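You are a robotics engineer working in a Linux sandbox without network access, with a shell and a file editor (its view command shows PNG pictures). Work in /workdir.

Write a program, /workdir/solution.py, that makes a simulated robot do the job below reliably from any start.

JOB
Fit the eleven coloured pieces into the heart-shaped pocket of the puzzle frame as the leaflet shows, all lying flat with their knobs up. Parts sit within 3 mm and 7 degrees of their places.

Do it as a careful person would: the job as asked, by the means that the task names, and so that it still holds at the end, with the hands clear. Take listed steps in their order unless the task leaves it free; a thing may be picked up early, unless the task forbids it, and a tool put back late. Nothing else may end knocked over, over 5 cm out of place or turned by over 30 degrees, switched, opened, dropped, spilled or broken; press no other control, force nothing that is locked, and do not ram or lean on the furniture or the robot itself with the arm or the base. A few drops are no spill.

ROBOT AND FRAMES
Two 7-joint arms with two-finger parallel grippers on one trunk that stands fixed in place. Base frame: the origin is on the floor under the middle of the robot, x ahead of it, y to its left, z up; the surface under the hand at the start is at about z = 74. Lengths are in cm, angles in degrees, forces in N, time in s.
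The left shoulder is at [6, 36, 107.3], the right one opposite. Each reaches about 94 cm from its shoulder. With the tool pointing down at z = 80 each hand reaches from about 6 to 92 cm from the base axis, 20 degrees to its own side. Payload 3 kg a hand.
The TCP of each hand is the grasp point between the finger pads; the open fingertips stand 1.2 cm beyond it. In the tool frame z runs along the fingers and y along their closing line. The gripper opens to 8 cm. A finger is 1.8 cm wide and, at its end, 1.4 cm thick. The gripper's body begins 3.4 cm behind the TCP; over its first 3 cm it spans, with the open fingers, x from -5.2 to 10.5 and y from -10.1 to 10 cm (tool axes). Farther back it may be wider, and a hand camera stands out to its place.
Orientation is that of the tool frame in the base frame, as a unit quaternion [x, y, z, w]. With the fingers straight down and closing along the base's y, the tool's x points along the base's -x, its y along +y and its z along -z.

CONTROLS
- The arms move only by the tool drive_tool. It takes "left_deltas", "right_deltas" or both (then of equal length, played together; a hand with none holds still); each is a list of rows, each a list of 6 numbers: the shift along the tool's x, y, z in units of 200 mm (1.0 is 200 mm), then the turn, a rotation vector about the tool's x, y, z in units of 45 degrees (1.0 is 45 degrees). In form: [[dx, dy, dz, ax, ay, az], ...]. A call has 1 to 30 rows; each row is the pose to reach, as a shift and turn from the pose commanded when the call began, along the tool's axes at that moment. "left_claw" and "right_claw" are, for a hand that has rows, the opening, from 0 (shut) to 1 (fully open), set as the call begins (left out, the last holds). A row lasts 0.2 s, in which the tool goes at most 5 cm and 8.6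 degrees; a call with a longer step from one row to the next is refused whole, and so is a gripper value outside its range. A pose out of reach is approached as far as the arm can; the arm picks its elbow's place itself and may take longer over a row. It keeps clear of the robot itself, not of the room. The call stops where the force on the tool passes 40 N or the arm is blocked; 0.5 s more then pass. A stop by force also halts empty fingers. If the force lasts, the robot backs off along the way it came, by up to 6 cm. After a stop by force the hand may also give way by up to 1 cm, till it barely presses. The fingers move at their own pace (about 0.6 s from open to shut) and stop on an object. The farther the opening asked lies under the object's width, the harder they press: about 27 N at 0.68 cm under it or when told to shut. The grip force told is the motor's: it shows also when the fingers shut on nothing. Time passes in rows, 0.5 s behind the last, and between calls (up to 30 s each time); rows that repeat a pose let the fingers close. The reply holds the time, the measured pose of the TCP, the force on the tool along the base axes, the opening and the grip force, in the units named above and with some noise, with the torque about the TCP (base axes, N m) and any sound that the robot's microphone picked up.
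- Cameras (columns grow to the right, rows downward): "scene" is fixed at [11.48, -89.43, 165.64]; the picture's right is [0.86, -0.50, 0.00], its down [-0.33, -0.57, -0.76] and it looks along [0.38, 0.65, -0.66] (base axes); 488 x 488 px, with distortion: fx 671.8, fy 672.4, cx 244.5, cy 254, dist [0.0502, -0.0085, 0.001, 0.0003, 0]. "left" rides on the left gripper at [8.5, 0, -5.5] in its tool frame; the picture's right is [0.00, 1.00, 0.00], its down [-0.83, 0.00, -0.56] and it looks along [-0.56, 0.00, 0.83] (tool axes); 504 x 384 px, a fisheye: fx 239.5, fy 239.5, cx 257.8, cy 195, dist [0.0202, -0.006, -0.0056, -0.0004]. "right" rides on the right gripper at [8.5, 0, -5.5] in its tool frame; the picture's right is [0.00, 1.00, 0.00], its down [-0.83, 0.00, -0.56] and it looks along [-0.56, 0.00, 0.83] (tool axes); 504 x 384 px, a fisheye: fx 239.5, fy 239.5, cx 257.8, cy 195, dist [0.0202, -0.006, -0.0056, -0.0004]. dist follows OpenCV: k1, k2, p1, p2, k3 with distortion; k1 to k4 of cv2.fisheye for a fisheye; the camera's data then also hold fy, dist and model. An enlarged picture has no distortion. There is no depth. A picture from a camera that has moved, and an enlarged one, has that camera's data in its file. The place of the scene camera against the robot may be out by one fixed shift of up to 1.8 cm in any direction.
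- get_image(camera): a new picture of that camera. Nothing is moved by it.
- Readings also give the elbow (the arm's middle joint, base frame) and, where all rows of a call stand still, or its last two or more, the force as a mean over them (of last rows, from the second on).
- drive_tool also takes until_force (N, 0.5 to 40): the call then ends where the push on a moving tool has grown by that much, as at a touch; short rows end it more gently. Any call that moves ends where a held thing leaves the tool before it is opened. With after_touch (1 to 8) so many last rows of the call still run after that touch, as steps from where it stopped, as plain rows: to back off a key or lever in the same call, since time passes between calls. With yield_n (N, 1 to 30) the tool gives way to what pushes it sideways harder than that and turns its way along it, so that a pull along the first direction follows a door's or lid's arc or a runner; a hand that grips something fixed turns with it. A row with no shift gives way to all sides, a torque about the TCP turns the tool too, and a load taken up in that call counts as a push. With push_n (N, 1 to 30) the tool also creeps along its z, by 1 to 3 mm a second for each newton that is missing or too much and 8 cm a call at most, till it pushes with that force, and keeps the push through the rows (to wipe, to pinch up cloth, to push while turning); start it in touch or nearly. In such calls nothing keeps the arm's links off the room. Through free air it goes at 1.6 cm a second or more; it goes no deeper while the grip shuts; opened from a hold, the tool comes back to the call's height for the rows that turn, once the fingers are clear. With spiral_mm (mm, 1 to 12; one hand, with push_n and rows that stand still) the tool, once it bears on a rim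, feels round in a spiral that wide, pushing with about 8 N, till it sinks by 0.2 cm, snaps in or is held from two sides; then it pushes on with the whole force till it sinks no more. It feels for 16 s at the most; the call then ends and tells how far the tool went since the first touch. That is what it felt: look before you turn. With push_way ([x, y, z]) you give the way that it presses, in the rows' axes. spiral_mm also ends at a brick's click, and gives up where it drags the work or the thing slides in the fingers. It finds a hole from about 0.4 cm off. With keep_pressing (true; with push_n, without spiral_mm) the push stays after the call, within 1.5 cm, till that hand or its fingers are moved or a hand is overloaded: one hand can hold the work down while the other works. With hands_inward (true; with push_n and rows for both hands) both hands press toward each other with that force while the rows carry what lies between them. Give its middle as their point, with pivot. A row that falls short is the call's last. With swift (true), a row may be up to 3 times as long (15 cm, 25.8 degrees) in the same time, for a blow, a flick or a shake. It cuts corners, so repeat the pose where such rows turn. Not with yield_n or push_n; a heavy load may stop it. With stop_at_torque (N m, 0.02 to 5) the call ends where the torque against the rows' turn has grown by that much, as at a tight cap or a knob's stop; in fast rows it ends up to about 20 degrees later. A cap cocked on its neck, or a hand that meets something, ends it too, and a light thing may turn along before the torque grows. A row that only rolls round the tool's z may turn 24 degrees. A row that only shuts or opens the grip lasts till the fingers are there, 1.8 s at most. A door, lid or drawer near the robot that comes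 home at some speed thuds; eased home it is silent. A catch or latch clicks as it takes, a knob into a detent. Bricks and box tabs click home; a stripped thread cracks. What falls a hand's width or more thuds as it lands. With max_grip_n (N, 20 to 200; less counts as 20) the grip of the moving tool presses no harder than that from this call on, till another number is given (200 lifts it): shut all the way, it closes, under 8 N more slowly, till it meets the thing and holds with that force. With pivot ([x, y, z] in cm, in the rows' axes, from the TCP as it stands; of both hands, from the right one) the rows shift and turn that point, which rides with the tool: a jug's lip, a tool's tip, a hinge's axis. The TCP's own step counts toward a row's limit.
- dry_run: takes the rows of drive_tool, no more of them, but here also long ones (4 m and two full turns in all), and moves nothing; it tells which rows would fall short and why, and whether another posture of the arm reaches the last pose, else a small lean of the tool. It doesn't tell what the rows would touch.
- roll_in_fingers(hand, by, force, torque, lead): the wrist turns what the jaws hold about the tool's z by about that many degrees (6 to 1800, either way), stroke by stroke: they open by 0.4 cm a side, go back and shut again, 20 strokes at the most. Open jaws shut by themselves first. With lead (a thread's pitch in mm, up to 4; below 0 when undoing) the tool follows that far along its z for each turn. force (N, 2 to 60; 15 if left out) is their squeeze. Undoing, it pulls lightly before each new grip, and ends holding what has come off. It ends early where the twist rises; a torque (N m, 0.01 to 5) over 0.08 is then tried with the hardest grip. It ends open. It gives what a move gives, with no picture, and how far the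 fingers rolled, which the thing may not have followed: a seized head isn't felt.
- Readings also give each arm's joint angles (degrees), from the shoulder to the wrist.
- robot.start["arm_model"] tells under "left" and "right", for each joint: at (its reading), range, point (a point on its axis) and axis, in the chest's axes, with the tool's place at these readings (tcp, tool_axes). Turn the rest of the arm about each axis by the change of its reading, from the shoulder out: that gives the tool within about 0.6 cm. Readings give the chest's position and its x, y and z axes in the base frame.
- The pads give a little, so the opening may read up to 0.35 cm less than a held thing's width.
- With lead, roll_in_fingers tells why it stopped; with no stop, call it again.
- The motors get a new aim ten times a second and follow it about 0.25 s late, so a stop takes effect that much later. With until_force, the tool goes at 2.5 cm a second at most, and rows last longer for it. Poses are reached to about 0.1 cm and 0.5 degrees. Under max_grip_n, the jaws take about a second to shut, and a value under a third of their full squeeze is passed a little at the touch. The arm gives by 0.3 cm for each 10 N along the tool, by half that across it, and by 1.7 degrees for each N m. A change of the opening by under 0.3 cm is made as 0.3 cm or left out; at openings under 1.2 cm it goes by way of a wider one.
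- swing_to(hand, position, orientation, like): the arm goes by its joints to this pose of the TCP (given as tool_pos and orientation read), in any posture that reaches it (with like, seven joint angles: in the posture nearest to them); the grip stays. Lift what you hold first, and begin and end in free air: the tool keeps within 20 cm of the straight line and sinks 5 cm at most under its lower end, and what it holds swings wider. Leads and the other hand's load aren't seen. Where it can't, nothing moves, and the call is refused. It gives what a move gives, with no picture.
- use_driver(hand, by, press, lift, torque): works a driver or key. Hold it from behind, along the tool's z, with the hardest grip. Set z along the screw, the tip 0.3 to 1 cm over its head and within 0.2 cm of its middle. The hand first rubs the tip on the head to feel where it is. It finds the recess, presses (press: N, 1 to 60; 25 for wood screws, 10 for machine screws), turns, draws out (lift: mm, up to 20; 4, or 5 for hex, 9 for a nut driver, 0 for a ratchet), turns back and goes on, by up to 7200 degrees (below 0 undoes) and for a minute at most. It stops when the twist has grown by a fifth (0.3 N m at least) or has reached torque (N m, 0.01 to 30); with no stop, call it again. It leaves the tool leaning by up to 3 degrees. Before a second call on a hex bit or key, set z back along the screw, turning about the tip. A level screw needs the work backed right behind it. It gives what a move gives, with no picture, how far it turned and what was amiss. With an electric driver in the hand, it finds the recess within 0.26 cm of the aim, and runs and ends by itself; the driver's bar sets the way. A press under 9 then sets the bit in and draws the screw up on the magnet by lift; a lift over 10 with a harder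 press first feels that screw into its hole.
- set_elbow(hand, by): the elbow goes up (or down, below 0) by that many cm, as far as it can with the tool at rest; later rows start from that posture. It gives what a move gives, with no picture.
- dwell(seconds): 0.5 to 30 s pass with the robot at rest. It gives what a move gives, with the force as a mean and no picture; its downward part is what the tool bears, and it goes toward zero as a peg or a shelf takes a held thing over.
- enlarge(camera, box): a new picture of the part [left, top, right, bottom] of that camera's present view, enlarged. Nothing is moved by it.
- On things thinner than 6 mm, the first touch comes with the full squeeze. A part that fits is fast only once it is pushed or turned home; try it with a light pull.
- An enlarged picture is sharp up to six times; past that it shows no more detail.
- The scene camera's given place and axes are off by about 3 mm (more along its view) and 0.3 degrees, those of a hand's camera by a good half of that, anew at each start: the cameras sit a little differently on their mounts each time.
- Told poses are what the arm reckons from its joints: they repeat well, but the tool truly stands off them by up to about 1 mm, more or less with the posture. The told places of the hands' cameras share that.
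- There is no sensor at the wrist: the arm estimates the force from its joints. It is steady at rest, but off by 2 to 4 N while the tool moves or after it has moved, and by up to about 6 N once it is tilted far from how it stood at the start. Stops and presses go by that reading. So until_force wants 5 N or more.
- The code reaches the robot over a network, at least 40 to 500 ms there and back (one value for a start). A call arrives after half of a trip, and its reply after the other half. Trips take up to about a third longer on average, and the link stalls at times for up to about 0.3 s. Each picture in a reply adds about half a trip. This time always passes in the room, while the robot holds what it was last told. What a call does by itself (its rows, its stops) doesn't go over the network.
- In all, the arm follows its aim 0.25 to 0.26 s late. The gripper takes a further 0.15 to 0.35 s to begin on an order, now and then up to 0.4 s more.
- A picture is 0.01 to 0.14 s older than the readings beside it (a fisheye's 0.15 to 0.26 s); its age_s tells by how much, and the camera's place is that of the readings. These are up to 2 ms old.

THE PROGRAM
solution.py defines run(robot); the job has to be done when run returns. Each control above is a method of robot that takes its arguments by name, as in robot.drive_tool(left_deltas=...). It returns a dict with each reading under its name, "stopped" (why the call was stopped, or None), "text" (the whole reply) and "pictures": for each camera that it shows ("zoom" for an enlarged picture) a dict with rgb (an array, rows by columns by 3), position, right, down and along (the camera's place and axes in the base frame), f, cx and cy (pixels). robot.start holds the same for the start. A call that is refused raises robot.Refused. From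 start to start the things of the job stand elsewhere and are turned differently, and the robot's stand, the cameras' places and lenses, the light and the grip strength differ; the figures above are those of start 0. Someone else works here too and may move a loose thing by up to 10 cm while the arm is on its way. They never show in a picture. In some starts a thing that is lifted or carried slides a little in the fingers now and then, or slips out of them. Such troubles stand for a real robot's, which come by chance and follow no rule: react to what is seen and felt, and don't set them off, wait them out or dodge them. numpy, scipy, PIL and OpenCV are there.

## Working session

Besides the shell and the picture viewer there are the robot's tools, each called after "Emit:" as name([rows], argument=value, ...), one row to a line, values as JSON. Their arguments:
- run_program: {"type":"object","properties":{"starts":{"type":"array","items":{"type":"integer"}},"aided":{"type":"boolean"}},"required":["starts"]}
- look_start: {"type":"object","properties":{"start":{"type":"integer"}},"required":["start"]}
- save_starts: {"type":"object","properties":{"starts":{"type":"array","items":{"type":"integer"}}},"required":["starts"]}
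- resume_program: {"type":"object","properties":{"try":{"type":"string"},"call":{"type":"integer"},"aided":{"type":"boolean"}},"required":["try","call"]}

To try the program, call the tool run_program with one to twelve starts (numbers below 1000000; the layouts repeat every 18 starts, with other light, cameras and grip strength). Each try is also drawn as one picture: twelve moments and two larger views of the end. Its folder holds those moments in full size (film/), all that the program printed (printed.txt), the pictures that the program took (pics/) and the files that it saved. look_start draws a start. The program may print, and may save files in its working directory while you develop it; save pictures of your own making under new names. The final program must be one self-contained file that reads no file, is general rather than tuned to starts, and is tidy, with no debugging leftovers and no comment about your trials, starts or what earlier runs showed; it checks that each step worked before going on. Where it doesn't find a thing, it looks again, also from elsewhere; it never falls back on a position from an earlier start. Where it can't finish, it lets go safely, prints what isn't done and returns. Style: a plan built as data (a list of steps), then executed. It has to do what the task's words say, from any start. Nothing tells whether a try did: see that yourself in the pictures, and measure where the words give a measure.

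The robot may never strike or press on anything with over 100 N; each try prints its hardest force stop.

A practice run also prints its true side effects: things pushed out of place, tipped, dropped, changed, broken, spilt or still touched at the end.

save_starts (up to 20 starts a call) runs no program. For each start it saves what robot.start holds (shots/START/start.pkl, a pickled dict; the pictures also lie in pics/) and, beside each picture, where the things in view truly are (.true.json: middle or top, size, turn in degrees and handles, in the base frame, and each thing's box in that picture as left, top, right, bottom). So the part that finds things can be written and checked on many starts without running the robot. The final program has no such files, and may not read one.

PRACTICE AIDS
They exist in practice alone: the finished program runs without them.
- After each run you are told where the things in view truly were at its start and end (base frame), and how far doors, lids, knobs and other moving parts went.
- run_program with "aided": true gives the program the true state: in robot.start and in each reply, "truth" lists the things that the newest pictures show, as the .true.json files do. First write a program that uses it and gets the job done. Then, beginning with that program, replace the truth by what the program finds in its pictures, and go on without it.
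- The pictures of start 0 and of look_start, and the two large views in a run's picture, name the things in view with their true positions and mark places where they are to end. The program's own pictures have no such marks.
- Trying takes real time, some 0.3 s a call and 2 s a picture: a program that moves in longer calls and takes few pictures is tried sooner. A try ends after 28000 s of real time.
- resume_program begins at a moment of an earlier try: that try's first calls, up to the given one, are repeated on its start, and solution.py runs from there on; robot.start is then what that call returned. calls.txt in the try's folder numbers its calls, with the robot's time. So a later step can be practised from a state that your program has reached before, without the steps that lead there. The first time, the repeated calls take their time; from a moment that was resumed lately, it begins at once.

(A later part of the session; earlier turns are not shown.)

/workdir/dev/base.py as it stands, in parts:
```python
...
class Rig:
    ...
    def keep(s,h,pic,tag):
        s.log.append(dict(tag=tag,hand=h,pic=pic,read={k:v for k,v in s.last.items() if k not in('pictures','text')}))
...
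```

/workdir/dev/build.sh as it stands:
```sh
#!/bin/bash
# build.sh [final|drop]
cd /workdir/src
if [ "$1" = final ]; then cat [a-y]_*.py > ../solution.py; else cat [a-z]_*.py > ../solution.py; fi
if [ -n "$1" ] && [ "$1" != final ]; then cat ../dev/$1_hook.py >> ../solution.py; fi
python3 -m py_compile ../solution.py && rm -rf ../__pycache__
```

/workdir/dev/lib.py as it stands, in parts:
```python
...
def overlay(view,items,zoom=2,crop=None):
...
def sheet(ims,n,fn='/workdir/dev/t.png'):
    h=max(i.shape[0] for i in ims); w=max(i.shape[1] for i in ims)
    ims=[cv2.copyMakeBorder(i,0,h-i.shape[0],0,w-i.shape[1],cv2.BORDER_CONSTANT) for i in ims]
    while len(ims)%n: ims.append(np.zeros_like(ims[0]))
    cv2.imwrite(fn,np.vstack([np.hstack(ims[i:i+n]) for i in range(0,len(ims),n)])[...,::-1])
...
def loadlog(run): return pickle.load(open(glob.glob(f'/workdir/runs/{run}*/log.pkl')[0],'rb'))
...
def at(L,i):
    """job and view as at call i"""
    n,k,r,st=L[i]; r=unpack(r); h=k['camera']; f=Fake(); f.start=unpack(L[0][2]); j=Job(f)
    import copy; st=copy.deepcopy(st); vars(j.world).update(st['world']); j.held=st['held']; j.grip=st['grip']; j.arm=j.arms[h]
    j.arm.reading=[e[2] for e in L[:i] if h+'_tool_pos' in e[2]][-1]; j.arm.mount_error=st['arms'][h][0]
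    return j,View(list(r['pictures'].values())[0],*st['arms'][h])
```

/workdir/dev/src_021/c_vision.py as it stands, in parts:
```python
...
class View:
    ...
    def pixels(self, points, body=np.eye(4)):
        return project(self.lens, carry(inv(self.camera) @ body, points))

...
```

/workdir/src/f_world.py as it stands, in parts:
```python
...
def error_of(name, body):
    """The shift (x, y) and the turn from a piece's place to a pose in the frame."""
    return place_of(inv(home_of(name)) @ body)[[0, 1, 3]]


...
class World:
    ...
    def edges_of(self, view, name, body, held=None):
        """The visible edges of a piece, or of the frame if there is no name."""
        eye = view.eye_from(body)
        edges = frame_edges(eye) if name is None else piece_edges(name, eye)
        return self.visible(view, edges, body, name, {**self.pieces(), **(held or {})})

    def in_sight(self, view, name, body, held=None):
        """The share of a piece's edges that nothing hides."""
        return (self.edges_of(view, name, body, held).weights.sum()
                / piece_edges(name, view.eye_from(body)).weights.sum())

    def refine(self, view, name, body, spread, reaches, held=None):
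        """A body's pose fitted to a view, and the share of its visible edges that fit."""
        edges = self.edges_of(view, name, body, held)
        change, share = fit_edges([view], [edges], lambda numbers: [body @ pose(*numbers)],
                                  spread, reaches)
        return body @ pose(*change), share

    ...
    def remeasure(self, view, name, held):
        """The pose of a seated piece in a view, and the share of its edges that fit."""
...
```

View /workdir/t104.png

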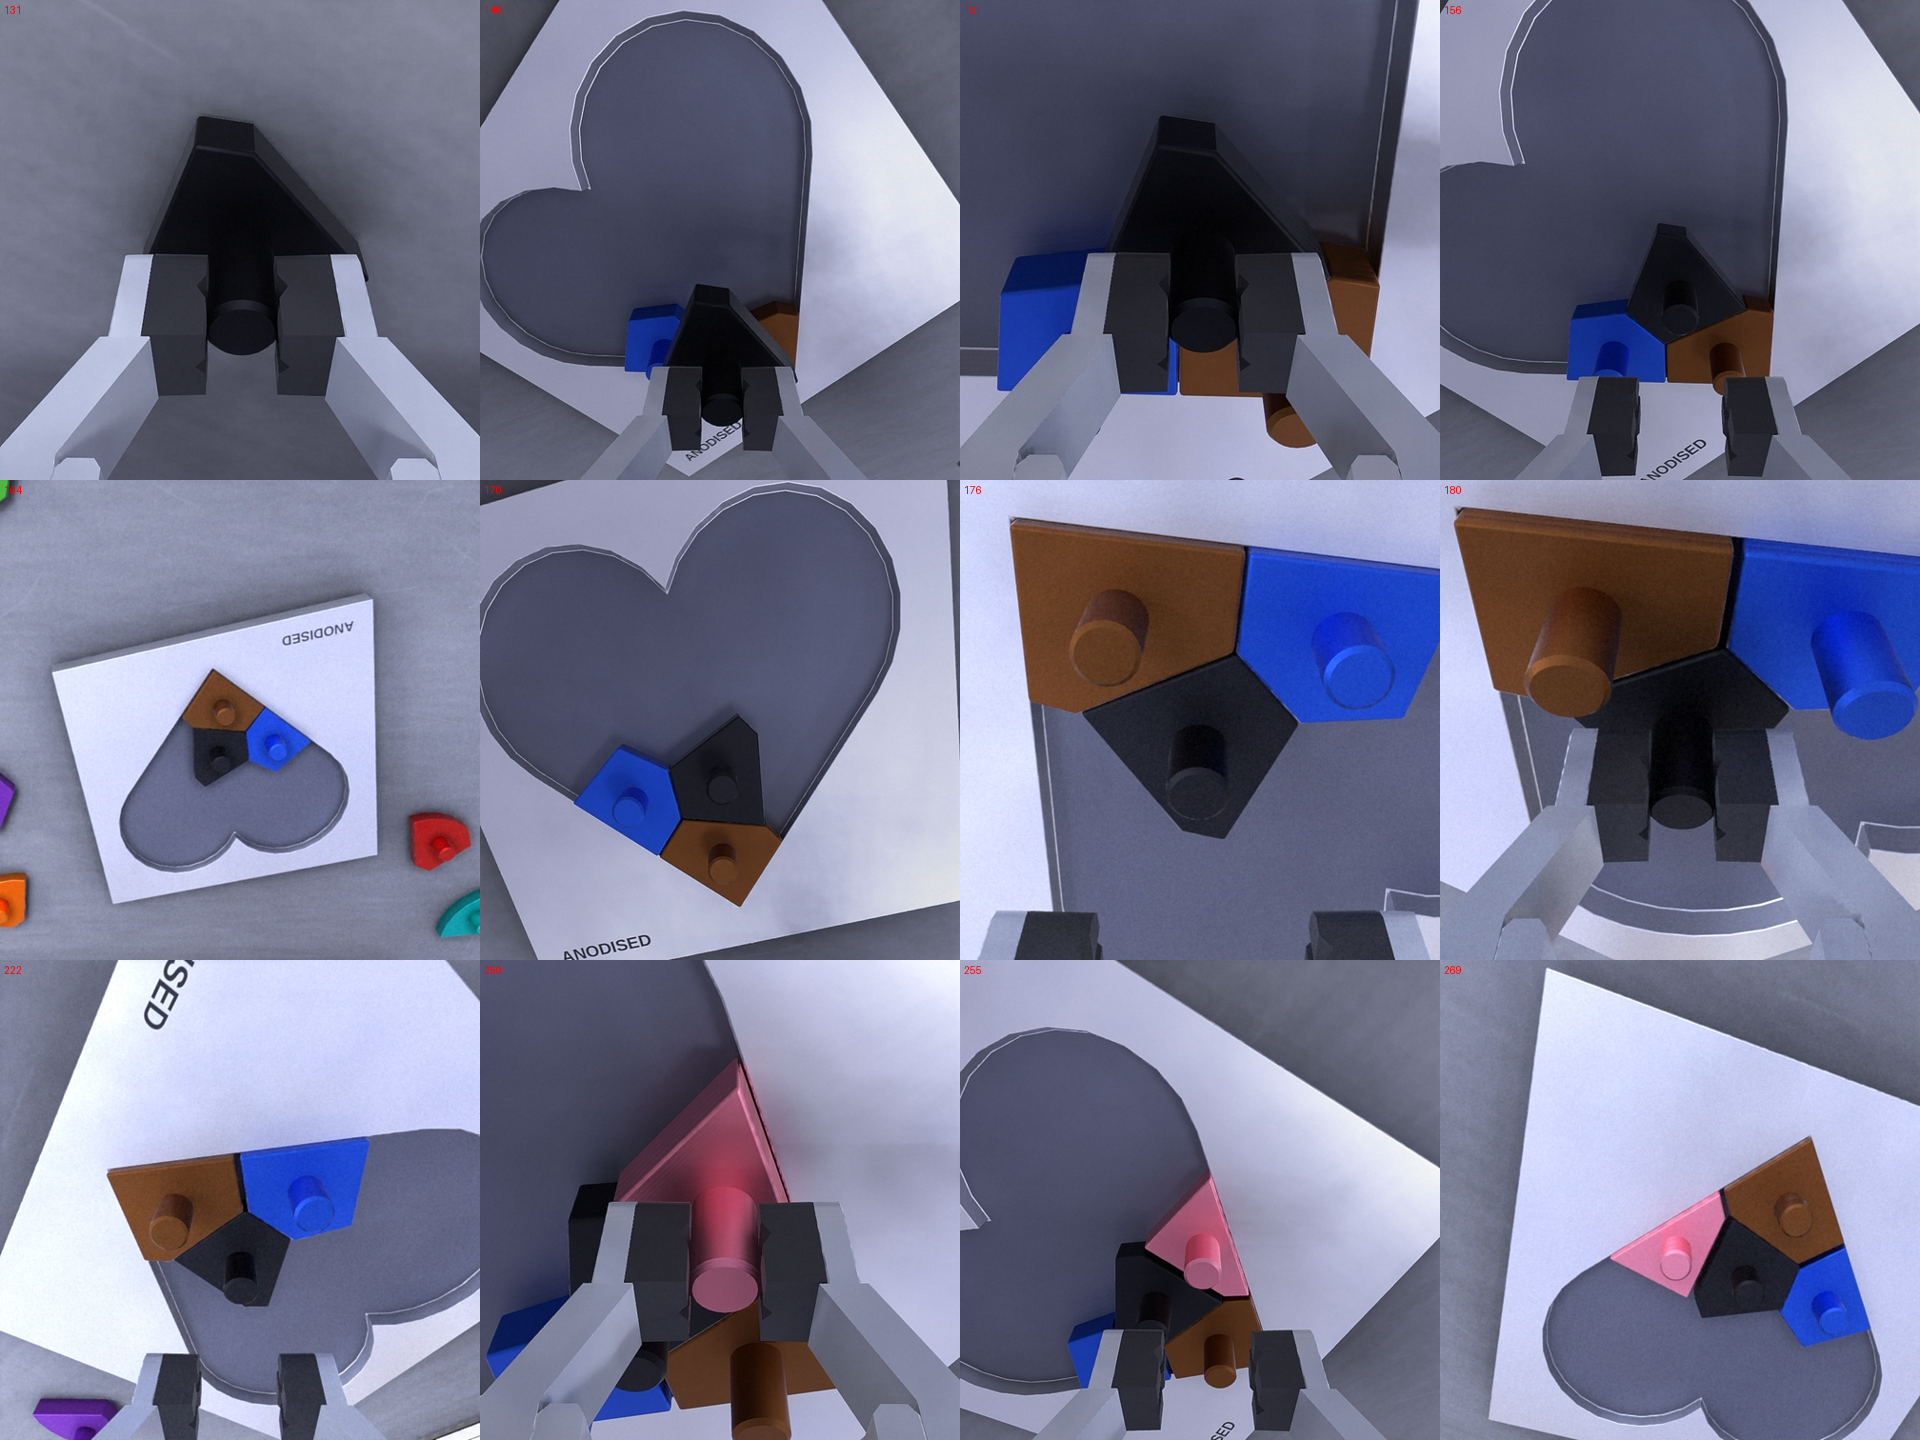

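View /workdir/t108.png

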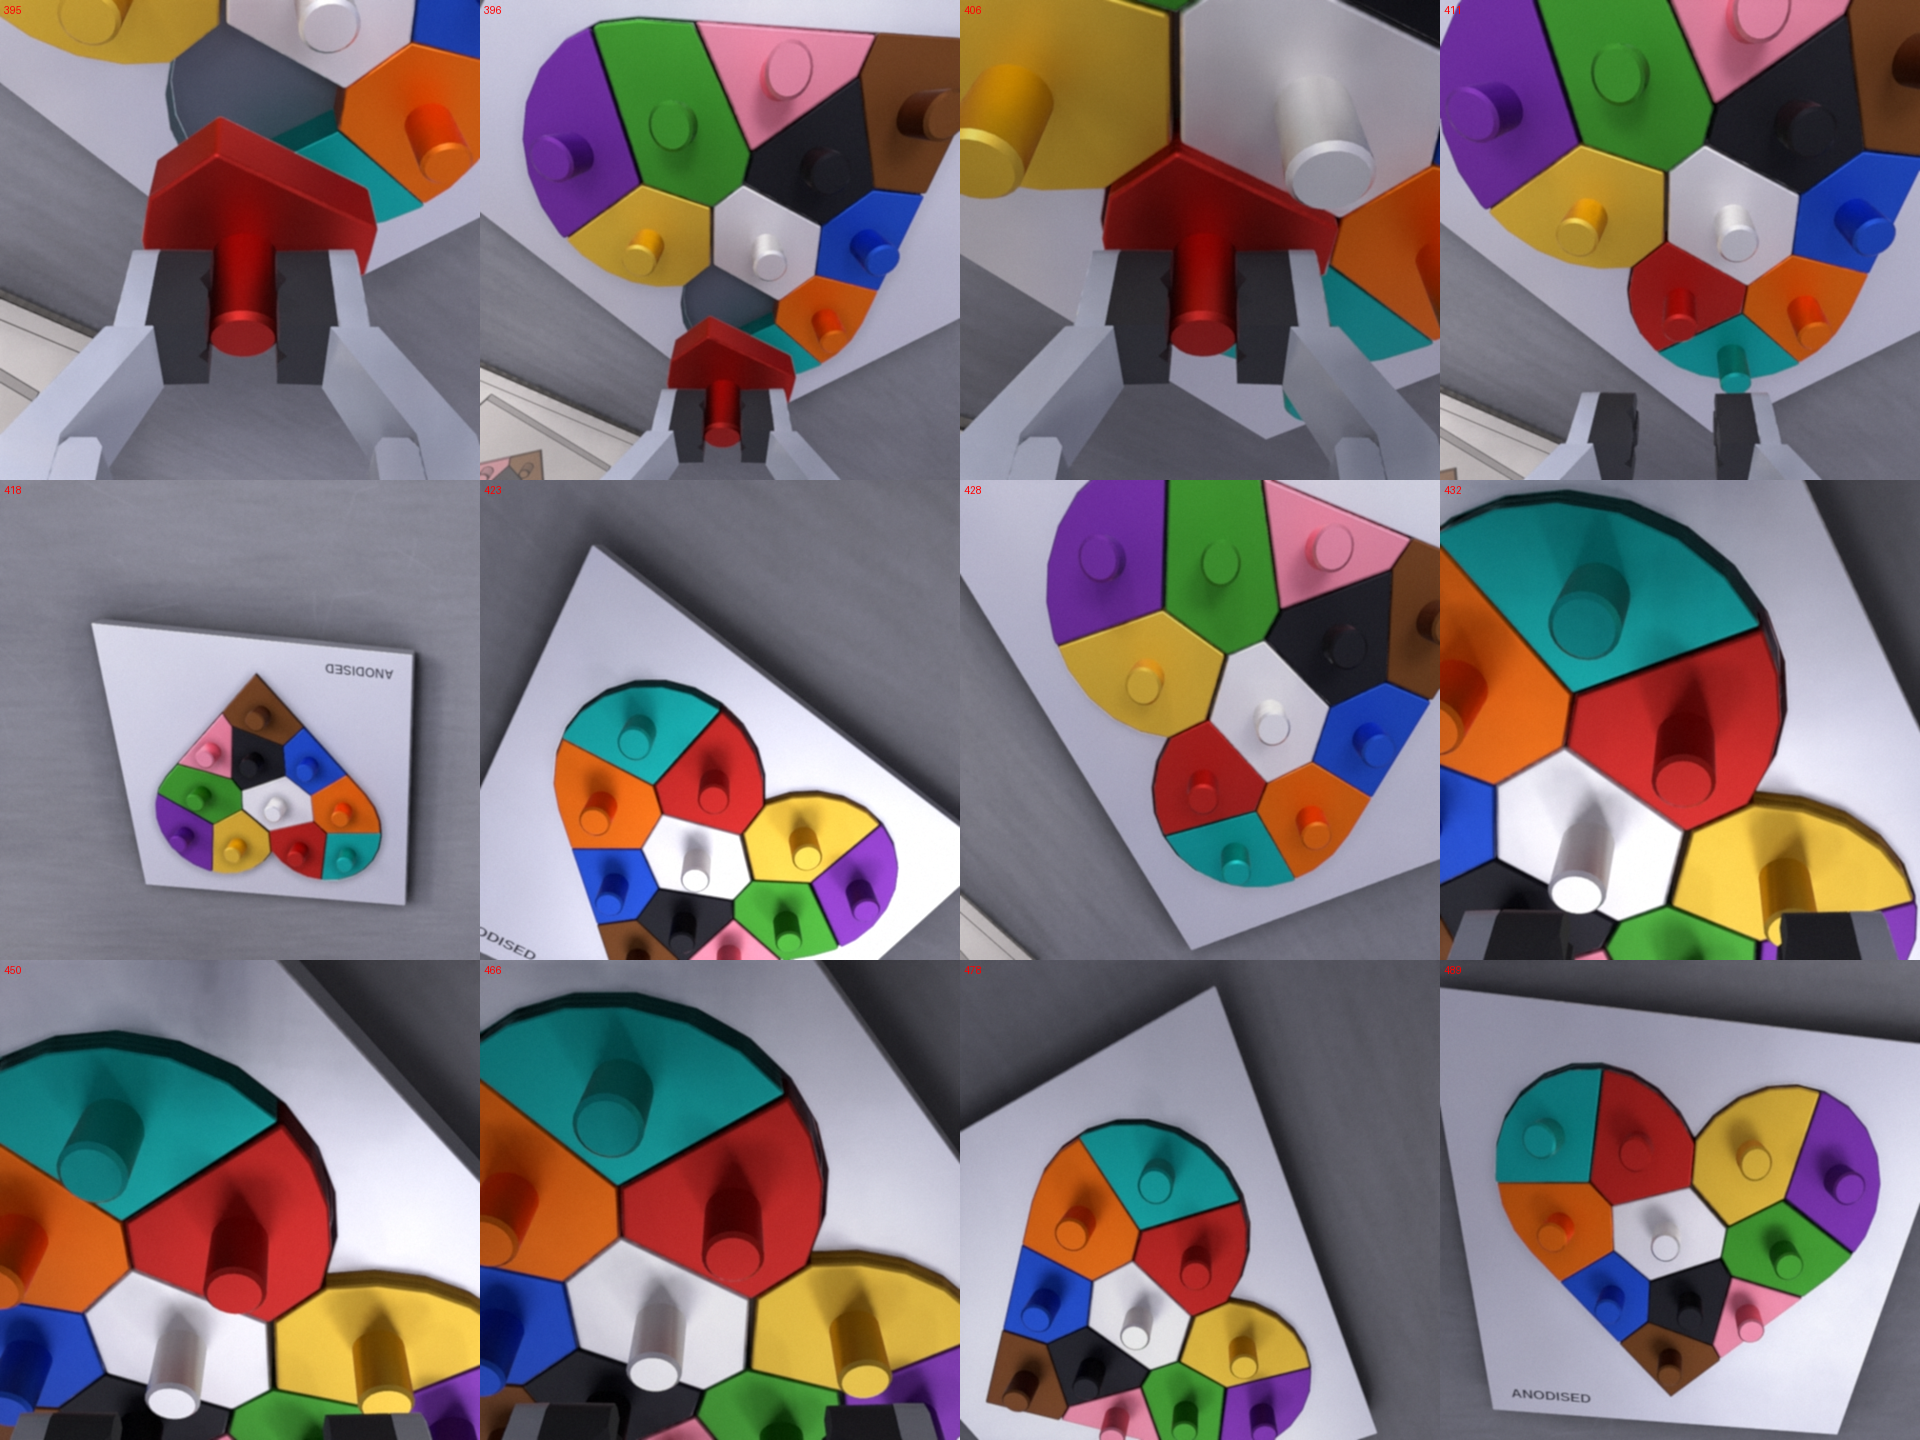

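```bash
cd /workdir; dev/build.sh; cat src/c_vision.py
```

```text
# ------------------------------------------------------------------------ Edges in pictures

GLANCING = 0.16


class Edges:
    """Points on a body's edges with their directions (the body on the left) and weights."""

    def __init__(self, points, directions, weights):
        used = weights > 0
        self.points, self.directions, self.weights = points[used], directions[used], weights[used]

    def only(self, kept):
        return Edges(self.points, self.directions, self.weights * kept)

    def __add__(self, other):
        return Edges(np.vstack([self.points, other.points]),
                     np.vstack([self.directions, other.directions]),
                     np.r_[self.weights, other.weights])


def along_sides(outline, spacing, eye):
    """Points on an outline, their directions, and the cosine at which their walls face the eye."""
    outline = np.array(outline)
    points, directions = [], []
    for start, end in zip(outline, np.roll(outline, -1, axis=0)):
        count = int(norm(end - start) / spacing)
        points.append(np.linspace(start, end, count + 2)[1:-1])
        directions.append(np.tile(unit(end - start), (count, 1)))
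    points, directions = np.vstack(points), np.vstack(directions)
    facing = (unit(eye - at_height(points, 1))[:, :2] * directions[:, ::-1] * (1, -1)).sum(1)
    return points, at_height(directions, 0), facing


def slab_edges(name, eye):
    """The edges of a piece without its knob, for an eye above it, given in its own frame.

    Silhouettes count most: a crease shows as a glint and a foot lies in its own shadow.
    A wall that is seen at a glancing angle mirrors what is round it, so its top is the edge.
    """
    outline = np.array(PIECES[name].outline)
    xy, directions, facing = along_sides(outline, 0.15, eye)
    top = at_height(xy, THICKNESS - BEVEL)
    crease = top + BEVEL * (np.cross((0, 0, 1), directions) + (0, 0, 1))
    edges = Edges(top, directions, np.select([facing < 0, facing < GLANCING], [1.0, 0.4]))
    edges += Edges(crease, directions, 0.25 * (facing > GLANCING))
    edges += Edges(at_height(xy, BEVEL), directions, 0.6 * (facing > GLANCING))
    shows = (unit(eye - at_height(outline, 1))[:, :2] * outward(outline)).sum(1) > GLANCING
    for corner, rising in zip(outline, 1.0 * np.roll(shows, 1) - shows):
        if rising:
            edges += Edges(at_height([corner] * 4, np.linspace(0.3, 0.9, 4)),
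                           np.tile((0, 0, rising), (4, 1)), np.full(4, 0.4))
    return edges


def knob_edges(eye):
    """The edges of a knob: the rim of its end and, seen from a side, its flanks."""
    ring = circle(1.0, 28)
    facing = ring @ eye[:2] / abs(eye[2] - KNOB_TOP)
    chamfer = 0.1 * (facing > -1)
    points = at_height(ring * (KNOB_RADIUS - 0.1 + chamfer)[:, None], KNOB_TOP - chamfer)
    onward = at_height(ring[:, ::-1] * (-1, 1), 0)
    if eye[2] > KNOB_TOP:
        edges = Edges(points, onward, np.where(facing < 0, 0.6, 0.3))
    else:
        edges = Edges(points, -onward, 0.6 * (facing > 0))
    for side in (-1, 1) if unit(eye)[2] < 0.5 else ():
        flank = side * KNOB_RADIUS * unit(eye[1::-1] * (-1, 1))
        edges += Edges(at_height([flank] * 9, np.linspace(1.6, 2.8, 9)),
                       np.tile((0, 0, side), (9, 1)), np.full(9, 0.6))
    return edges


def piece_edges(name, eye):
    """The edges of a piece that show from an eye given in its own frame."""
    knob = knob_edges(eye)
    if eye[2] > THICKNESS / 2:
        slab = slab_edges(name, eye)
        edges = slab.only(~hidden(eye, slab.points, [KNOB], 0.1)) + knob
    else:
        slab = slab_edges(name, eye * (1, 1, -1) + (0, 0, THICKNESS))
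        edges = knob.only(~hidden(eye, knob.points, [body_solid(name, np.eye(4))], 0.1))
        edges += Edges(slab.points * (1, 1, -1) + (0, 0, THICKNESS),
                       slab.directions * (-1, -1, 1), slab.weights)
    foreshortening = np.sqrt(1 - (edges.directions @ unit(eye)) ** 2)
    return edges.only((foreshortening / 0.8).clip(0, 1))


def frame_edges(eye):
    """The edges of the frame's top, for an eye given in its own frame."""
    parts = [along_sides(outline, 0.3, eye) for outline in (BORDER, HEART[::-1])]
    xy, directions, facing = (np.concatenate(part) for part in zip(*parts))
    return Edges(at_height(xy, RIM), directions, np.where(facing < 0, 1.0, 0.15))


class View:
    """A picture from a hand's camera, with the poses of camera and tool as it was taken."""

    def __init__(self, picture, mount_error, opening):
        self.lens = picture
        self.rgb = picture["rgb"].astype(np.float32)
        axes = np.column_stack([picture["right"], picture["down"], picture["along"]])
        told = pose(*picture["position"])
        told[:3, :3] = Rotation.from_matrix(axes).as_matrix()
        self.tool = told @ inv(CAMERA)
        self.camera = told @ mount_error
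        self.eye = self.camera[:3, 3]
        self.hand = [block(box) @ inv(self.tool) for box in finger_boxes(opening) + HAND[:1]]

    def pixels(self, points, body=np.eye(4)):
        return project(self.lens, carry(inv(self.camera) @ body, points))

    def on_level(self, pixel, z):
        """The point at a given height that a pixel of an enlarged picture shows."""
        centred = (pixel - (self.lens["cx"], self.lens["cy"])) / self.lens["f"]
        ray = self.camera[:3, :3] @ np.r_[centred, 1]
        return self.eye + ray * (z - self.eye[2]) / ray[2]

    def eye_from(self, body):
        return (inv(body) @ self.camera)[:3, 3]

    def shows(self, points):
        """Which points lie in the picture and not behind the hand."""
        pixels = self.pixels(points)
        within = ((pixels > 8) & (pixels < np.array(self.rgb.shape[1::-1]) - 9)).all(1)
        ahead = unit(points - self.eye) @ self.camera[:3, 2] > 0.5
        return within & ahead & ~hidden(self.eye, points, self.hand, 0.1)

    def trace(self, edges, body):
        """The pixels of a body's edges and the outward normals there."""
        pixels = self.pixels(edges.points, body)
        along = unit(self.pixels(edges.points + 0.01 * edges.directions, body) - pixels)
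        return pixels, along[:, ::-1] * (-1, 1)

    def colours(self, pixels):
        return np.stack([map_coordinates(self.rgb[..., k], [pixels[..., 1], pixels[..., 0]],
                                         order=1, mode="nearest") for k in range(3)], -1)

    def match(self, edges, body, reach):
        """Where, within reach of each expected edge point, the body's colour ends.

        Gives these pixels, the normals and the weights, which are 0 where no edge shows.
        """
        pixels, normals = self.trace(edges, body)
        steps = np.arange(-reach - 4, reach + 3, 0.5)
        lines = pixels[:, None] + steps[:, None] * normals[:, None]
        aside = normals[:, None, ::-1] * (1, -1)
        profiles = np.mean([self.colours(lines + k * aside) for k in (-1.5, 0, 1.5)], axis=0)
        slopes = 2 * norm(gaussian_filter1d(profiles, 1.5, axis=1, order=1), axis=2)
        shades = np.log(profiles + 15)
        change = np.roll(shades, 5, axis=1) - shades[:, :1]
        unusual = (shades[:, 0] - np.median(shades[:, 0], axis=0)).var(1)[:, None] / 0.3
        likeness = np.exp(-change.var(2) / 0.06 - change.mean(2) ** 2 / 0.7 - unusual)
        peaks = (slopes >= np.roll(slopes, 1, 1)) & (slopes > np.roll(slopes, -1, 1))
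        scores = (np.sqrt(slopes) * likeness * (peaks & (slopes > 2) & (np.abs(steps) <= reach))
                  * np.exp(-0.5 * (steps / reach) ** 2))
        best = scores.argmax(1).clip(1, len(steps) - 2)
        before, top, after = (slopes[np.arange(len(best)), best + k] for k in (-1, 0, 1))
        shifts = steps[best] + 0.25 * (after - before) / np.maximum(2 * top - before - after, 1e-3)
        return pixels + shifts[:, None] * normals, normals, edges.weights * (scores.max(1) > 0.5)

    def rank(self, guesses, slack, name=None):
        """Guesses (pose, edges), each shifted to where it fits best; the likeliest come first.

        The slack is the greatest shift, as a share of the picture's width. Given the name of
        a piece, a guess also counts for the area of that piece's colour which it covers.
        """
        size = 168
        small = cv2.resize(self.rgb, (size, size), interpolation=cv2.INTER_AREA)
        scale, border = self.rgb.shape[1] / size, int(size * slack)
        dx, dy = (cv2.Sobel(np.log(small + 15), -1, *order) for order in ((1, 0), (0, 1)))
        field = np.dstack([(dx * dx - dy * dy).sum(2), (2 * dx * dy).sum(2)])
        field = cv2.GaussianBlur(field / ((dx * dx + dy * dy).sum(2)[..., None] + 0.5), (0, 0), 0.8)
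        if name:
            change = colour_change(small / np.median(small, axis=(0, 1)), PIECES[name].colour)
            likeness = np.exp(-change.var(2) / 0.04 - change.mean(2) ** 2 / 0.5)
            field = np.dstack([field, (likeness - 0.45) / 500])
        field = np.pad(field, [(border, border)] * 2 + [(0, 0)])
        ranked = []
        for body, edges in guesses:
            pixels, normals = self.trace(edges, body)
            (column, row), (nx, ny) = (pixels / scale).astype(int).clip(0, size - 1).T, normals.T
            marks = np.array([nx * nx - ny * ny, 2 * nx * ny]) * edges.weights
            template = np.zeros((size, size, field.shape[2]), np.float32)
            for points in (corners_of(name), KNOB_CORNERS) if name else ():
                hull = cv2.convexHull((self.pixels(points, body) / scale).astype(np.int32))
                cv2.fillConvexPoly(template, hull, (0, 0, 1))
            np.add.at(template[..., :2], (row, column), marks.T / (edges.weights.sum() + 15))
            _, score, _, corner = cv2.minMaxLoc(cv2.matchTemplate(field, template, cv2.TM_CCORR))
            middle = carry(body, np.array([(0, 0, THICKNESS)]))
            pixel = self.pixels(middle)[0] + (np.array(corner) - border) * scale
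            shift = self.on_level(pixel, middle[0, 2]) - middle[0]
            ranked.append((score, pose(*shift) @ body))
        return [body for _, body in sorted(ranked, key=lambda item: -item[0])]


def colour_change(shades, colours):
    """How shades differ from colours, in each channel; both are multiples of the table's."""
    return np.log(shades + 0.15) - np.log(np.float32(colours) + 0.15)


def project(lens, points):
    """The pixels of points given in a camera's frame."""
    flat = points[:, :2] / np.maximum(points[:, 2:], 1e-3)
    if lens.get("model") == "fisheye":
        angle = np.arctan(norm(flat, axis=1, keepdims=True))
        flat = unit(flat) * angle * np.polyval([*lens["dist"][::-1], 1], angle ** 2)
    return flat * (lens["f"], lens.get("fy", lens["f"])) + (lens["cx"], lens["cy"])


def fit_edges(views, edges, placing, spread, reaches):
    """Fit numbers, expected to be 0 within their spread, to the edges that the views show.

    placing(numbers) gives the body's pose for each view; reaches tell how many pixels far the
    edges are sought in each round. Returns the numbers and the share of edges that they explain.
    """
    spread = np.array(spread, float)
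    numbers = np.zeros(len(spread))
    total = sum(part.weights.sum() for part in edges)
    if total < 8:
        return numbers, 0.0
    for reach in reaches:
        matches = [view.match(part, body, reach)
                   for view, part, body in zip(views, edges, placing(numbers * spread))]
        pixels, normals, weights = (np.concatenate(part) for part in zip(*matches))

        def misses(trial):
            expected = [view.pixels(part.points, body)
                        for view, part, body in zip(views, edges, placing(trial * spread))]
            return ((np.concatenate(expected) - pixels) * normals).sum(1)

        before = misses(numbers)
        slopes = np.column_stack([(misses(numbers + nudge) - before) * 100
                                  for nudge in np.eye(len(spread)) / 100])
        step = np.zeros(len(spread))
        for _ in range(8):
            trust = weights / (1 + ((before + slopes @ step) / (0.3 * reach)) ** 2) ** 2
            belief = 1 / (1 + ((numbers + step) / 3) ** 2)
            step = -np.linalg.solve(slopes.T * trust @ slopes + np.diag(belief),
                                    slopes.T @ (trust * before) + belief * numbers)
        numbers += step
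    return numbers * spread, weights[np.abs(misses(numbers)) < 0.65 * reaches[-1]].sum() / total
```

Emit:
run_program(starts=[104,108], aided=false)

```text
start 104: the program ran to its end; ended at 703 s after 455 calls; force stops 0; side effects: none; picture: runs/029_start104/film.png
truly, at the start (base frame, cm): puzzle frame middle [69.4, -12.0, 74.9], turned -77.0 degrees; puzzle piece middle [75.8, 5.5, 75.5], turned 114.0 degrees; puzzle piece middle [57.0, -44.5, 75.5], turned -107.0 degrees; puzzle piece middle [83.0, 10.3, 75.5], turned 93.0 degrees; puzzle piece middle [71.9, -30.0, 75.5], turned -104.0 degrees; puzzle piece middle [81.7, -29.6, 75.5], turned -9.0 degrees; puzzle piece middle [49.1, -28.4, 75.5], turned 178.0 degrees; puzzle piece middle [61.2, 32.9, 75.5], turned 104.0 degrees; puzzle piece middle [86.5, -40.8, 75.5], turned 137.0 degrees; puzzle piece middle [74.1, 16.7, 75.5], turned -18.0 degrees; puzzle piece middle [77.2, 33.7, 75.5], turned 168.0 degrees; puzzle piece middle [43.8, 21.1, 75.5], turned -87.0 degrees
truly, at the end (base frame, cm): puzzle frame middle [69.3, -12.0, 74.9], turned -77.0 degrees; puzzle piece middle [74.2, -8.6, 76.6], turned -76.0 degrees; puzzle piece middle [75.0, -13.2, 76.6], turned -77.0 degrees; puzzle piece middle [73.6, -4.6, 76.6], turned -78.0 degrees; puzzle piece middle [75.5, -17.2, 76.6], turned -78.0 degrees; puzzle piece middle [69.4, -5.8, 76.6], turned -78.0 degrees; puzzle piece middle [71.9, -16.5, 76.6], turned -77.0 degrees; puzzle piece middle [70.8, -10.8, 76.6], turned -77.0 degrees; puzzle piece middle [66.8, -8.6, 76.6], turned -77.0 degrees; puzzle piece middle [67.9, -16.6, 76.6], turned -77.0 degrees; puzzle piece middle [67.9, -12.6, 76.6], turned -77.0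 degrees; puzzle piece middle [64.1, -12.9, 76.6], turned -77.0 degrees
fit black: not seen lying flat and in place: black
fit black: the black piece isn't where it was
fit white: the white piece isn't in the fingers as it should be
brown: 0.3 mm and 0.6 degrees off
blue: 1.0 mm and 0.1 degrees off
black: 2.4 mm and 0.2 degrees off
pink: 0.5 mm and 0.2 degrees off
orange: 0.5 mm and 0.9 degrees off
white: 0.4 mm and 0.3 degrees off
green: 0.6 mm and 0.9 degrees off
purple: 0.2 mm and 1.5 degrees off
teal: 0.9 mm and 1.2 degrees off
yellow: 0.6 mm and 0.3 degrees off
red: 1.0 mm and 0.4 degrees off
All eleven pieces lie in their places.
real 968 s, cpu 129 s {'clock': 702.5, 'n': 455, 'elbowleft': 38.1, 'lowleft': 106.2, 'elbowright': 38.9, 'lowright': 106.5, 'share': 0.8}

start 108: the program ran to its end; ended at 546 s after 373 calls; force stops 0; side effects: none; picture: runs/029_start108/film.png
truly, at the start (base frame, cm): puzzle frame middle [64.6, 5.7, 74.9], turned -95.0 degrees; puzzle piece middle [83.7, 21.2, 75.5], turned -160.0 degrees; puzzle piece middle [62.2, -15.5, 75.5], turned -19.0 degrees; puzzle piece middle [44.7, 11.5, 75.5], turned -172.0 degrees; puzzle piece middle [75.1, -14.9, 75.5], turned -150.0 degrees; puzzle piece middle [45.1, -16.7, 75.5], turned 58.0 degrees; puzzle piece middle [77.4, -25.3, 75.5], turned -84.0 degrees; puzzle piece middle [40.1, 27.8, 75.5], turned 147.0 degrees; puzzle piece middle [56.2, -31.4, 75.5], turned 75.0 degrees; puzzle piece middle [39.4, 19.3, 75.5], turned -161.0 degrees; puzzle piece middle [54.6, 38.2, 75.5], turned -162.0 degrees; puzzle piece middle [58.8, 26.6, 75.5], turned -81.0 degrees
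truly, at the end (base frame, cm): puzzle frame middle [64.6, 5.7, 74.9], turned -95.0 degrees; puzzle piece middle [70.1, 7.4, 76.6], turned -95.0 degrees; puzzle piece middle [69.6, 2.8, 76.6], turned -94.0 degrees; puzzle piece middle [70.8, 11.4, 76.6], turned -94.0 degrees; puzzle piece middle [68.9, -1.1, 76.6], turned -94.0 degrees; puzzle piece middle [66.4, 11.5, 76.6], turned -95.0 degrees; puzzle piece middle [65.7, 0.5, 76.6], turned -94.0 degrees; puzzle piece middle [66.3, 6.2, 76.6], turned -94.0 degrees; puzzle piece middle [63.2, 9.6, 76.6], turned -94.0 degrees; puzzle piece middle [61.8, 1.8, 76.6], turned -95.0 degrees; puzzle piece middle [62.9, 5.4, 76.6], turned -95.0 degrees; puzzle piece middle [59.3, 6.4, 76.6], turned -95.0 degrees
brown: 0.4 mm and 0.1 degrees off
blue: 0.2 mm and 0.3 degrees off
black: 1.4 mm and 0.0 degrees off
pink: 0.4 mm and 0.0 degrees off
orange: 0.4 mm and 0.1 degrees off
white: 1.1 mm and 0.7 degrees off
green: 0.6 mm and 0.8 degrees off
purple: 1.2 mm and 1.4 degrees off
teal: 0.4 mm and 0.6 degrees off
yellow: 0.3 mm and 0.6 degrees off
red: 0.7 mm and 0.1 degrees off
All eleven pieces lie in their places.
real 744 s, cpu 46 s {'clock': 546.1, 'n': 373, 'elbowleft': 37.8, 'lowleft': 108.4, 'elbowright': 37.2, 'lowright': 117.0, 'share': 0.6}
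```

```bash
cd /workdir; cp dev/good_028.py solution.py; for s in 104 108; do echo == $s; grep -n -B4 -A8 MISHAP runs/029_start$s/trace.txt | grep -v steer | cut -c1-330; done
```

```text
== 104
62- 180.2 #125 lower_in black (0, 0, 0) True
63- 183.1 #128 inspect_pocket [ 69.45 -11.96  74.02 -77.09] bro(-0.1 -0.1 -0.1|88) blu(-0.4 -0.3 0.0|96) bla(-0.6 -0.9 -0.2|50)
64: 183.1 #128 MISHAP not seen lying flat and in place: black
65- 210.9 #139 identify black [ 68.05 -12.89  74.05 -77.49] share 0.33
66- 210.9 #139 identify_fallen black [ 68.36 -12.72] [ 68.07 -12.75  75.59 -77.82] lean 4.7 share 0.96
67- 210.9 #139 survey [ 69.43 -11.96  74.05 -77.02] [ 90.   -15.25  74.05   1.  ] [-61.71  51.03] pin(74 17 -19) ora(82 -29 -9) whi(61 33 104) gre(49 -28 178) pur(72 -30 -104) tea(83 11 93) yel(57 -45 -108) red(76 6 114) bla(68 -13 -78)
68- 245.3 #142 choose_grasp black right 0.0 [ 68.29 -12.84  78.38 -27.75   4.7    0.41] [ 68.05 -12.87  77.95 -27.02  -0.    -0.  ]
69- 249.5 #144 best_fit black [ 67.66 -12.49  75.85 -83.24] lean 11.1 share 0.60
70: 249.5 #144 MISHAP the black piece isn't where it was
71- 270.6 #155 identify black [ 68.52 -12.68  74.06 -77.44] share 0.51
72- 270.6 #155 identify_fallen black [ 68.36 -12.71] [ 67.82 -12.83  75.6  -77.27] lean 2.0 share 0.96
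73- 270.6 #155 survey [ 69.43 -11.94  74.05 -77.03] [ 90.   -15.25  74.05   1.  ] [-61.71  51.03] pin(74 17 -19) ora(82 -29 -9) whi(61 33 104) gre(49 -28 178) pur(72 -30 -104) tea(83 11 93) yel(57 -45 -108) red(76 6 114) bla(68 -13 -77)
74- 270.6 #156 choose_grasp black right 0.0 [ 67.82 -12.83  78.72 -32.27  -0.    -0.  ] [ 68.05 -12.85  77.95 -32.03  -0.    -0.  ]
75- 303.4 #158 identify black [ 67.76 -12.69  75.5  -77.39] share 0.83
76- 309.3 #162 inspect_grip black change [-0.01 -0.   -0.08  0.36] lean 1.6 share 0.57 SLIP
77- 311.7 #163 pick black black 1.2 0.57 [-0.02  0.04  0.33] [23.0, 38.0, -2.5, 101.4, 2.2, 40.7, 51.5]
78- 313.1 #166 inspect_grip black change [ 0.32  0.33 -0.22 -0.79] lean 1.8 share 0.74 SLIP
--
137- 410.3 #242 lower_in orange (0, 0, 0) True
138- 413.2 #245 inspect_pocket [ 69.4  -11.96  74.09 -76.92] bro(-0.4 -0.7 -0.5|93) blu(-1.6 0.6 -0.2|90) bla(-2.3 -1.0 -0.3|76) pin(0.5 -0.3 -0.1|86) ora(-0.6 0.6 -0.8|88)
139- 418.6 #248 choose_grasp white left 0.0 [61.3  33.1  76.96 -1.42  8.   -0.  ] [  70.84  -10.72   78.1  -181.92    8.     -0.  ]
140- 422.2 #250 identify white [ 61.22  32.83  74.   103.65] share 0.94
141: 428.5 #253 MISHAP the white piece isn't in the fingers as it should be
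142- 439.2 #262 survey [ 69.4  -11.93  74.05 -77.03] [ 90.   -15.25  74.05   1.  ] [-61.71  51.03] whi(66 32 91) gre(49 -28 178) pur(72 -30 -104) tea(83 11 93) yel(57 -45 -108) red(76 6 114)
143- 454.2 #267 inspect_pocket [ 69.35 -11.89  73.86 -77.  ] bro(-0.2 -0.4 -0.5|98) blu(-1.2 0.6 -0.1|93) bla(-2.3 -1.2 -0.3|76) pin(0.8 -0.0 0.1|98) ora(-0.6 0.7 -0.7|82)
144- 461.1 #270 inspect_pocket [ 69.39 -11.95  73.99 -76.92] bro(-0.3 -0.4 -0.5|98) blu(-1.8 1.1 -0.1|89) bla(-2.3 -0.8 -0.2|80) pin(0.9 0.1 -0.1|98) ora(-0.6 0.9 -0.9|82)
145- 461.1 #271 choose_grasp white left 0.0 [66.57 32.27 76.96  6.44  8.   -0.  ] [  70.84  -10.75   78.   -161.92    8.     -0.  ]
146- 465.6 #273 identify white [66.49 32.14 74.06 91.6 ] share 0.96
147- 473.5 #278 pick white white 1.2 0.98 [0.09 0.01 0.27] [3.5, 33.5, -0.2, 107.7, 2.2, 46.8, 8.5]
148- 479.1 #281 inspect_grip white change [-0.01 -0.   -0.   -0.06] lean 0.0 share 0.98 
149- 479.1 #282 inspect_pocket [ 69.42 -11.93  73.98 -76.93] bro(-0.3 -0.4 -0.5|0) blu(-1.8 1.1 -0.1|0) bla(-2.3 -0.8 -0.2|0) pin(0.9 -0.1 -0.2|99) ora(-0.7 0.7 -0.7|98)
== 108
```

```bash
cd /workdir/dev; sed -n 45,100p ../runs/029_start104/trace.txt | grep -v steer | cut -c1-250; cat > k3.py <<'E'
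from lib import *
L=loadlog('029_start104'); ims=[]
for i in (128,139,155):
    j,v=at(L,i); w=j.world
    if i==128: keep=w.seated['black'].copy()
    w.seated['black']=keep.copy(); w.loose.pop('black',None)
    fr,sh=w.refine(v,None,w.frame,(0.2,0.2,0.03,1),(8,5,3,2,2),{}); w.frame=fr
    b,s=w.remeasure(v,'black',{})
    print(i,sh,s,error_of('black',inv(fr)@b),w.in_sight(v,'black',b))
    im=overlay(v,[(w.edges_of(v,'black',b),b)],zoom=3)
    c=(v.pixels(np.array([[0,0,1.2]]),b)[0]*3).astype(int); r=300
    im=cv2.copyMakeBorder(im,r,r,r,r,cv2.BORDER_CONSTANT)[c[1]:c[1]+2*r,c[0]:c[0]+2*r]
    ims.append((255*(im/255)**.6).astype(np.uint8))
sheet(ims,3)
E
python3 k3.py
```

```text
 148.1 #102 identify black [ 77.12  33.75  74.11 167.9 ] share 0.95
 156.1 #107 pick black black 1.22 0.98 [ 0.08 -0.02  0.28] [2.5, 50.1, -2.2, 77.6, 7.0, 59.3, 29.9]
 165.5 #112 inspect_grip black change [ 0.   -0.   -0.    0.04] lean 0.0 share 0.98 
 165.5 #113 inspect_pocket [ 69.45 -11.9   73.99 -77.01] bro(-0.3 0.0 -0.0|0) blu(-0.1 -0.5 0.1|100)
 165.5 #113 ways_in black [1.2 0.6 0. ] [1.2 0.6 0. ] [-0.4 -0.6  0. ] gaps 10.8/1.6 10.8/1.6 11.2/0.0 room 1.65
 167.7 #115 inspect_grip black change [-0.   -0.   -0.    0.08] lean 0.0 share 0.99 
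 177.4 #123 inspect_grip black change [-0.   -0.   -0.    0.03] lean 0.0 share 0.91 
 180.2 #125 lower_in black (0, 0, 0) True
 183.1 #128 inspect_pocket [ 69.45 -11.96  74.02 -77.09] bro(-0.1 -0.1 -0.1|88) blu(-0.4 -0.3 0.0|96) bla(-0.6 -0.9 -0.2|50)
 183.1 #128 MISHAP not seen lying flat and in place: black
 210.9 #139 identify black [ 68.05 -12.89  74.05 -77.49] share 0.33
 210.9 #139 identify_fallen black [ 68.36 -12.72] [ 68.07 -12.75  75.59 -77.82] lean 4.7 share 0.96
 210.9 #139 survey [ 69.43 -11.96  74.05 -77.02] [ 90.   -15.25  74.05   1.  ] [-61.71  51.03] pin(74 17 -19) ora(82 -29 -9) whi(61 33 104) gre(49 -28 178) pur(72 -30 -104) tea(83 11 93) yel(57 -45 -108) red(76 6 114) bla(68 -13 -78)
 245.3 #142 choose_grasp black right 0.0 [ 68.29 -12.84  78.38 -27.75   4.7    0.41] [ 68.05 -12.87  77.95 -27.02  -0.    -0.  ]
 249.5 #144 best_fit black [ 67.66 -12.49  75.85 -83.24] lean 11.1 share 0.60
 249.5 #144 MISHAP the black piece isn't where it was
 270.6 #155 identify black [ 68.52 -12.68  74.06 -77.44] share 0.51
 270.6 #155 identify_fallen black [ 68.36 -12.71] [ 67.82 -12.83  75.6  -77.27] lean 2.0 share 0.96
 270.6 #155 survey [ 69.43 -11.94  74.05 -77.03] [ 90.   -15.25  74.05   1.  ] [-61.71  51.03] pin(74 17 -19) ora(82 -29 -9) whi(61 33 104) gre(49 -28 178) pur(72 -30 -104) tea(83 11 93) yel(57 -45 -108) red(76 6 114) bla(68 -13 -77)
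 270.6 #156 choose_grasp black right 0.0 [ 67.82 -12.83  78.72 -32.27  -0.    -0.  ] [ 68.05 -12.85  77.95 -32.03  -0.    -0.  ]
 303.4 #158 identify black [ 67.76 -12.69  75.5  -77.39] share 0.83
 309.3 #162 inspect_grip black change [-0.01 -0.   -0.08  0.36] lean 1.6 share 0.57 SLIP
 311.7 #163 pick black black 1.2 0.57 [-0.02  0.04  0.33] [23.0, 38.0, -2.5, 101.4, 2.2, 40.7, 51.5]
 313.1 #166 inspect_grip black change [ 0.32  0.33 -0.22 -0.79] lean 1.8 share 0.74 SLIP
 313.1 #167 inspect_pocket [ 69.42 -11.97  74.09 -77.04] bro(-0.4 0.0 -0.0|81) blu(-0.5 -0.3 0.0|95)
 313.1 #167 ways_in black [0.6 0.8 0. ] [0.6 0.8 0. ] [-0.4 -0.6  0. ] gaps 11.4/1.7 11.4/1.7 11.2/0.0 room 1.68
 316.2 #169 inspect_grip black change [-0.   -0.01  0.   -0.09] lean 0.0 share 0.95 
 327.1 #178 inspect_grip black change [ 0.   -0.    0.    0.08] lean 0.0 share 0.97 
 329.9 #180 lower_in black (0, 0, 0) True
 332.6 #183 inspect_pocket [ 69.43 -11.95  74.12 -77.1 ] bro(-0.1 -0.4 -0.3|95) blu(-1.0 0.5 -0.1|95) bla(-1.3 -0.6 -0.5|89)
 339.0 #186 choose_grasp pink left 0.0 [  73.62   17.45   76.96 -168.76    8.     -0.  ] [  68.2   -15.86   78.13 -227.1     8.     -0.  ]
 342.2 #188 identify pink [ 73.75  17.33  73.91 -18.9 ] share 0.71
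 350.0 #193 pick pink pink 1.22 0.88 [-0.13 -0.05  0.16] [8.9, 42.1, 7.6, 96.5, -15.0, 35.1, -143.0]
 352.8 #196 inspect_grip pink change [-0.    0.    0.   -0.19] lean 0.0 share 0.91 
 352.8 #197 inspect_pocket [ 69.44 -11.93  74.01 -77.01] bro(-0.1 -0.4 -0.3|0) blu(-1.0 0.5 -0.1|0) bla(-1.5 -0.5 -0.3|98)
128 0.9848594087959626 0.5064704209525512 [-0.059 -0.111 -0.374] 0.9880116024369258
139 1.0 0.7499999999999997 [-0.094 -0.104 -0.455] 1.0
155 1.0 0.7252066115702479 [-0.071  0.    -0.306] 0.825823349808175
```

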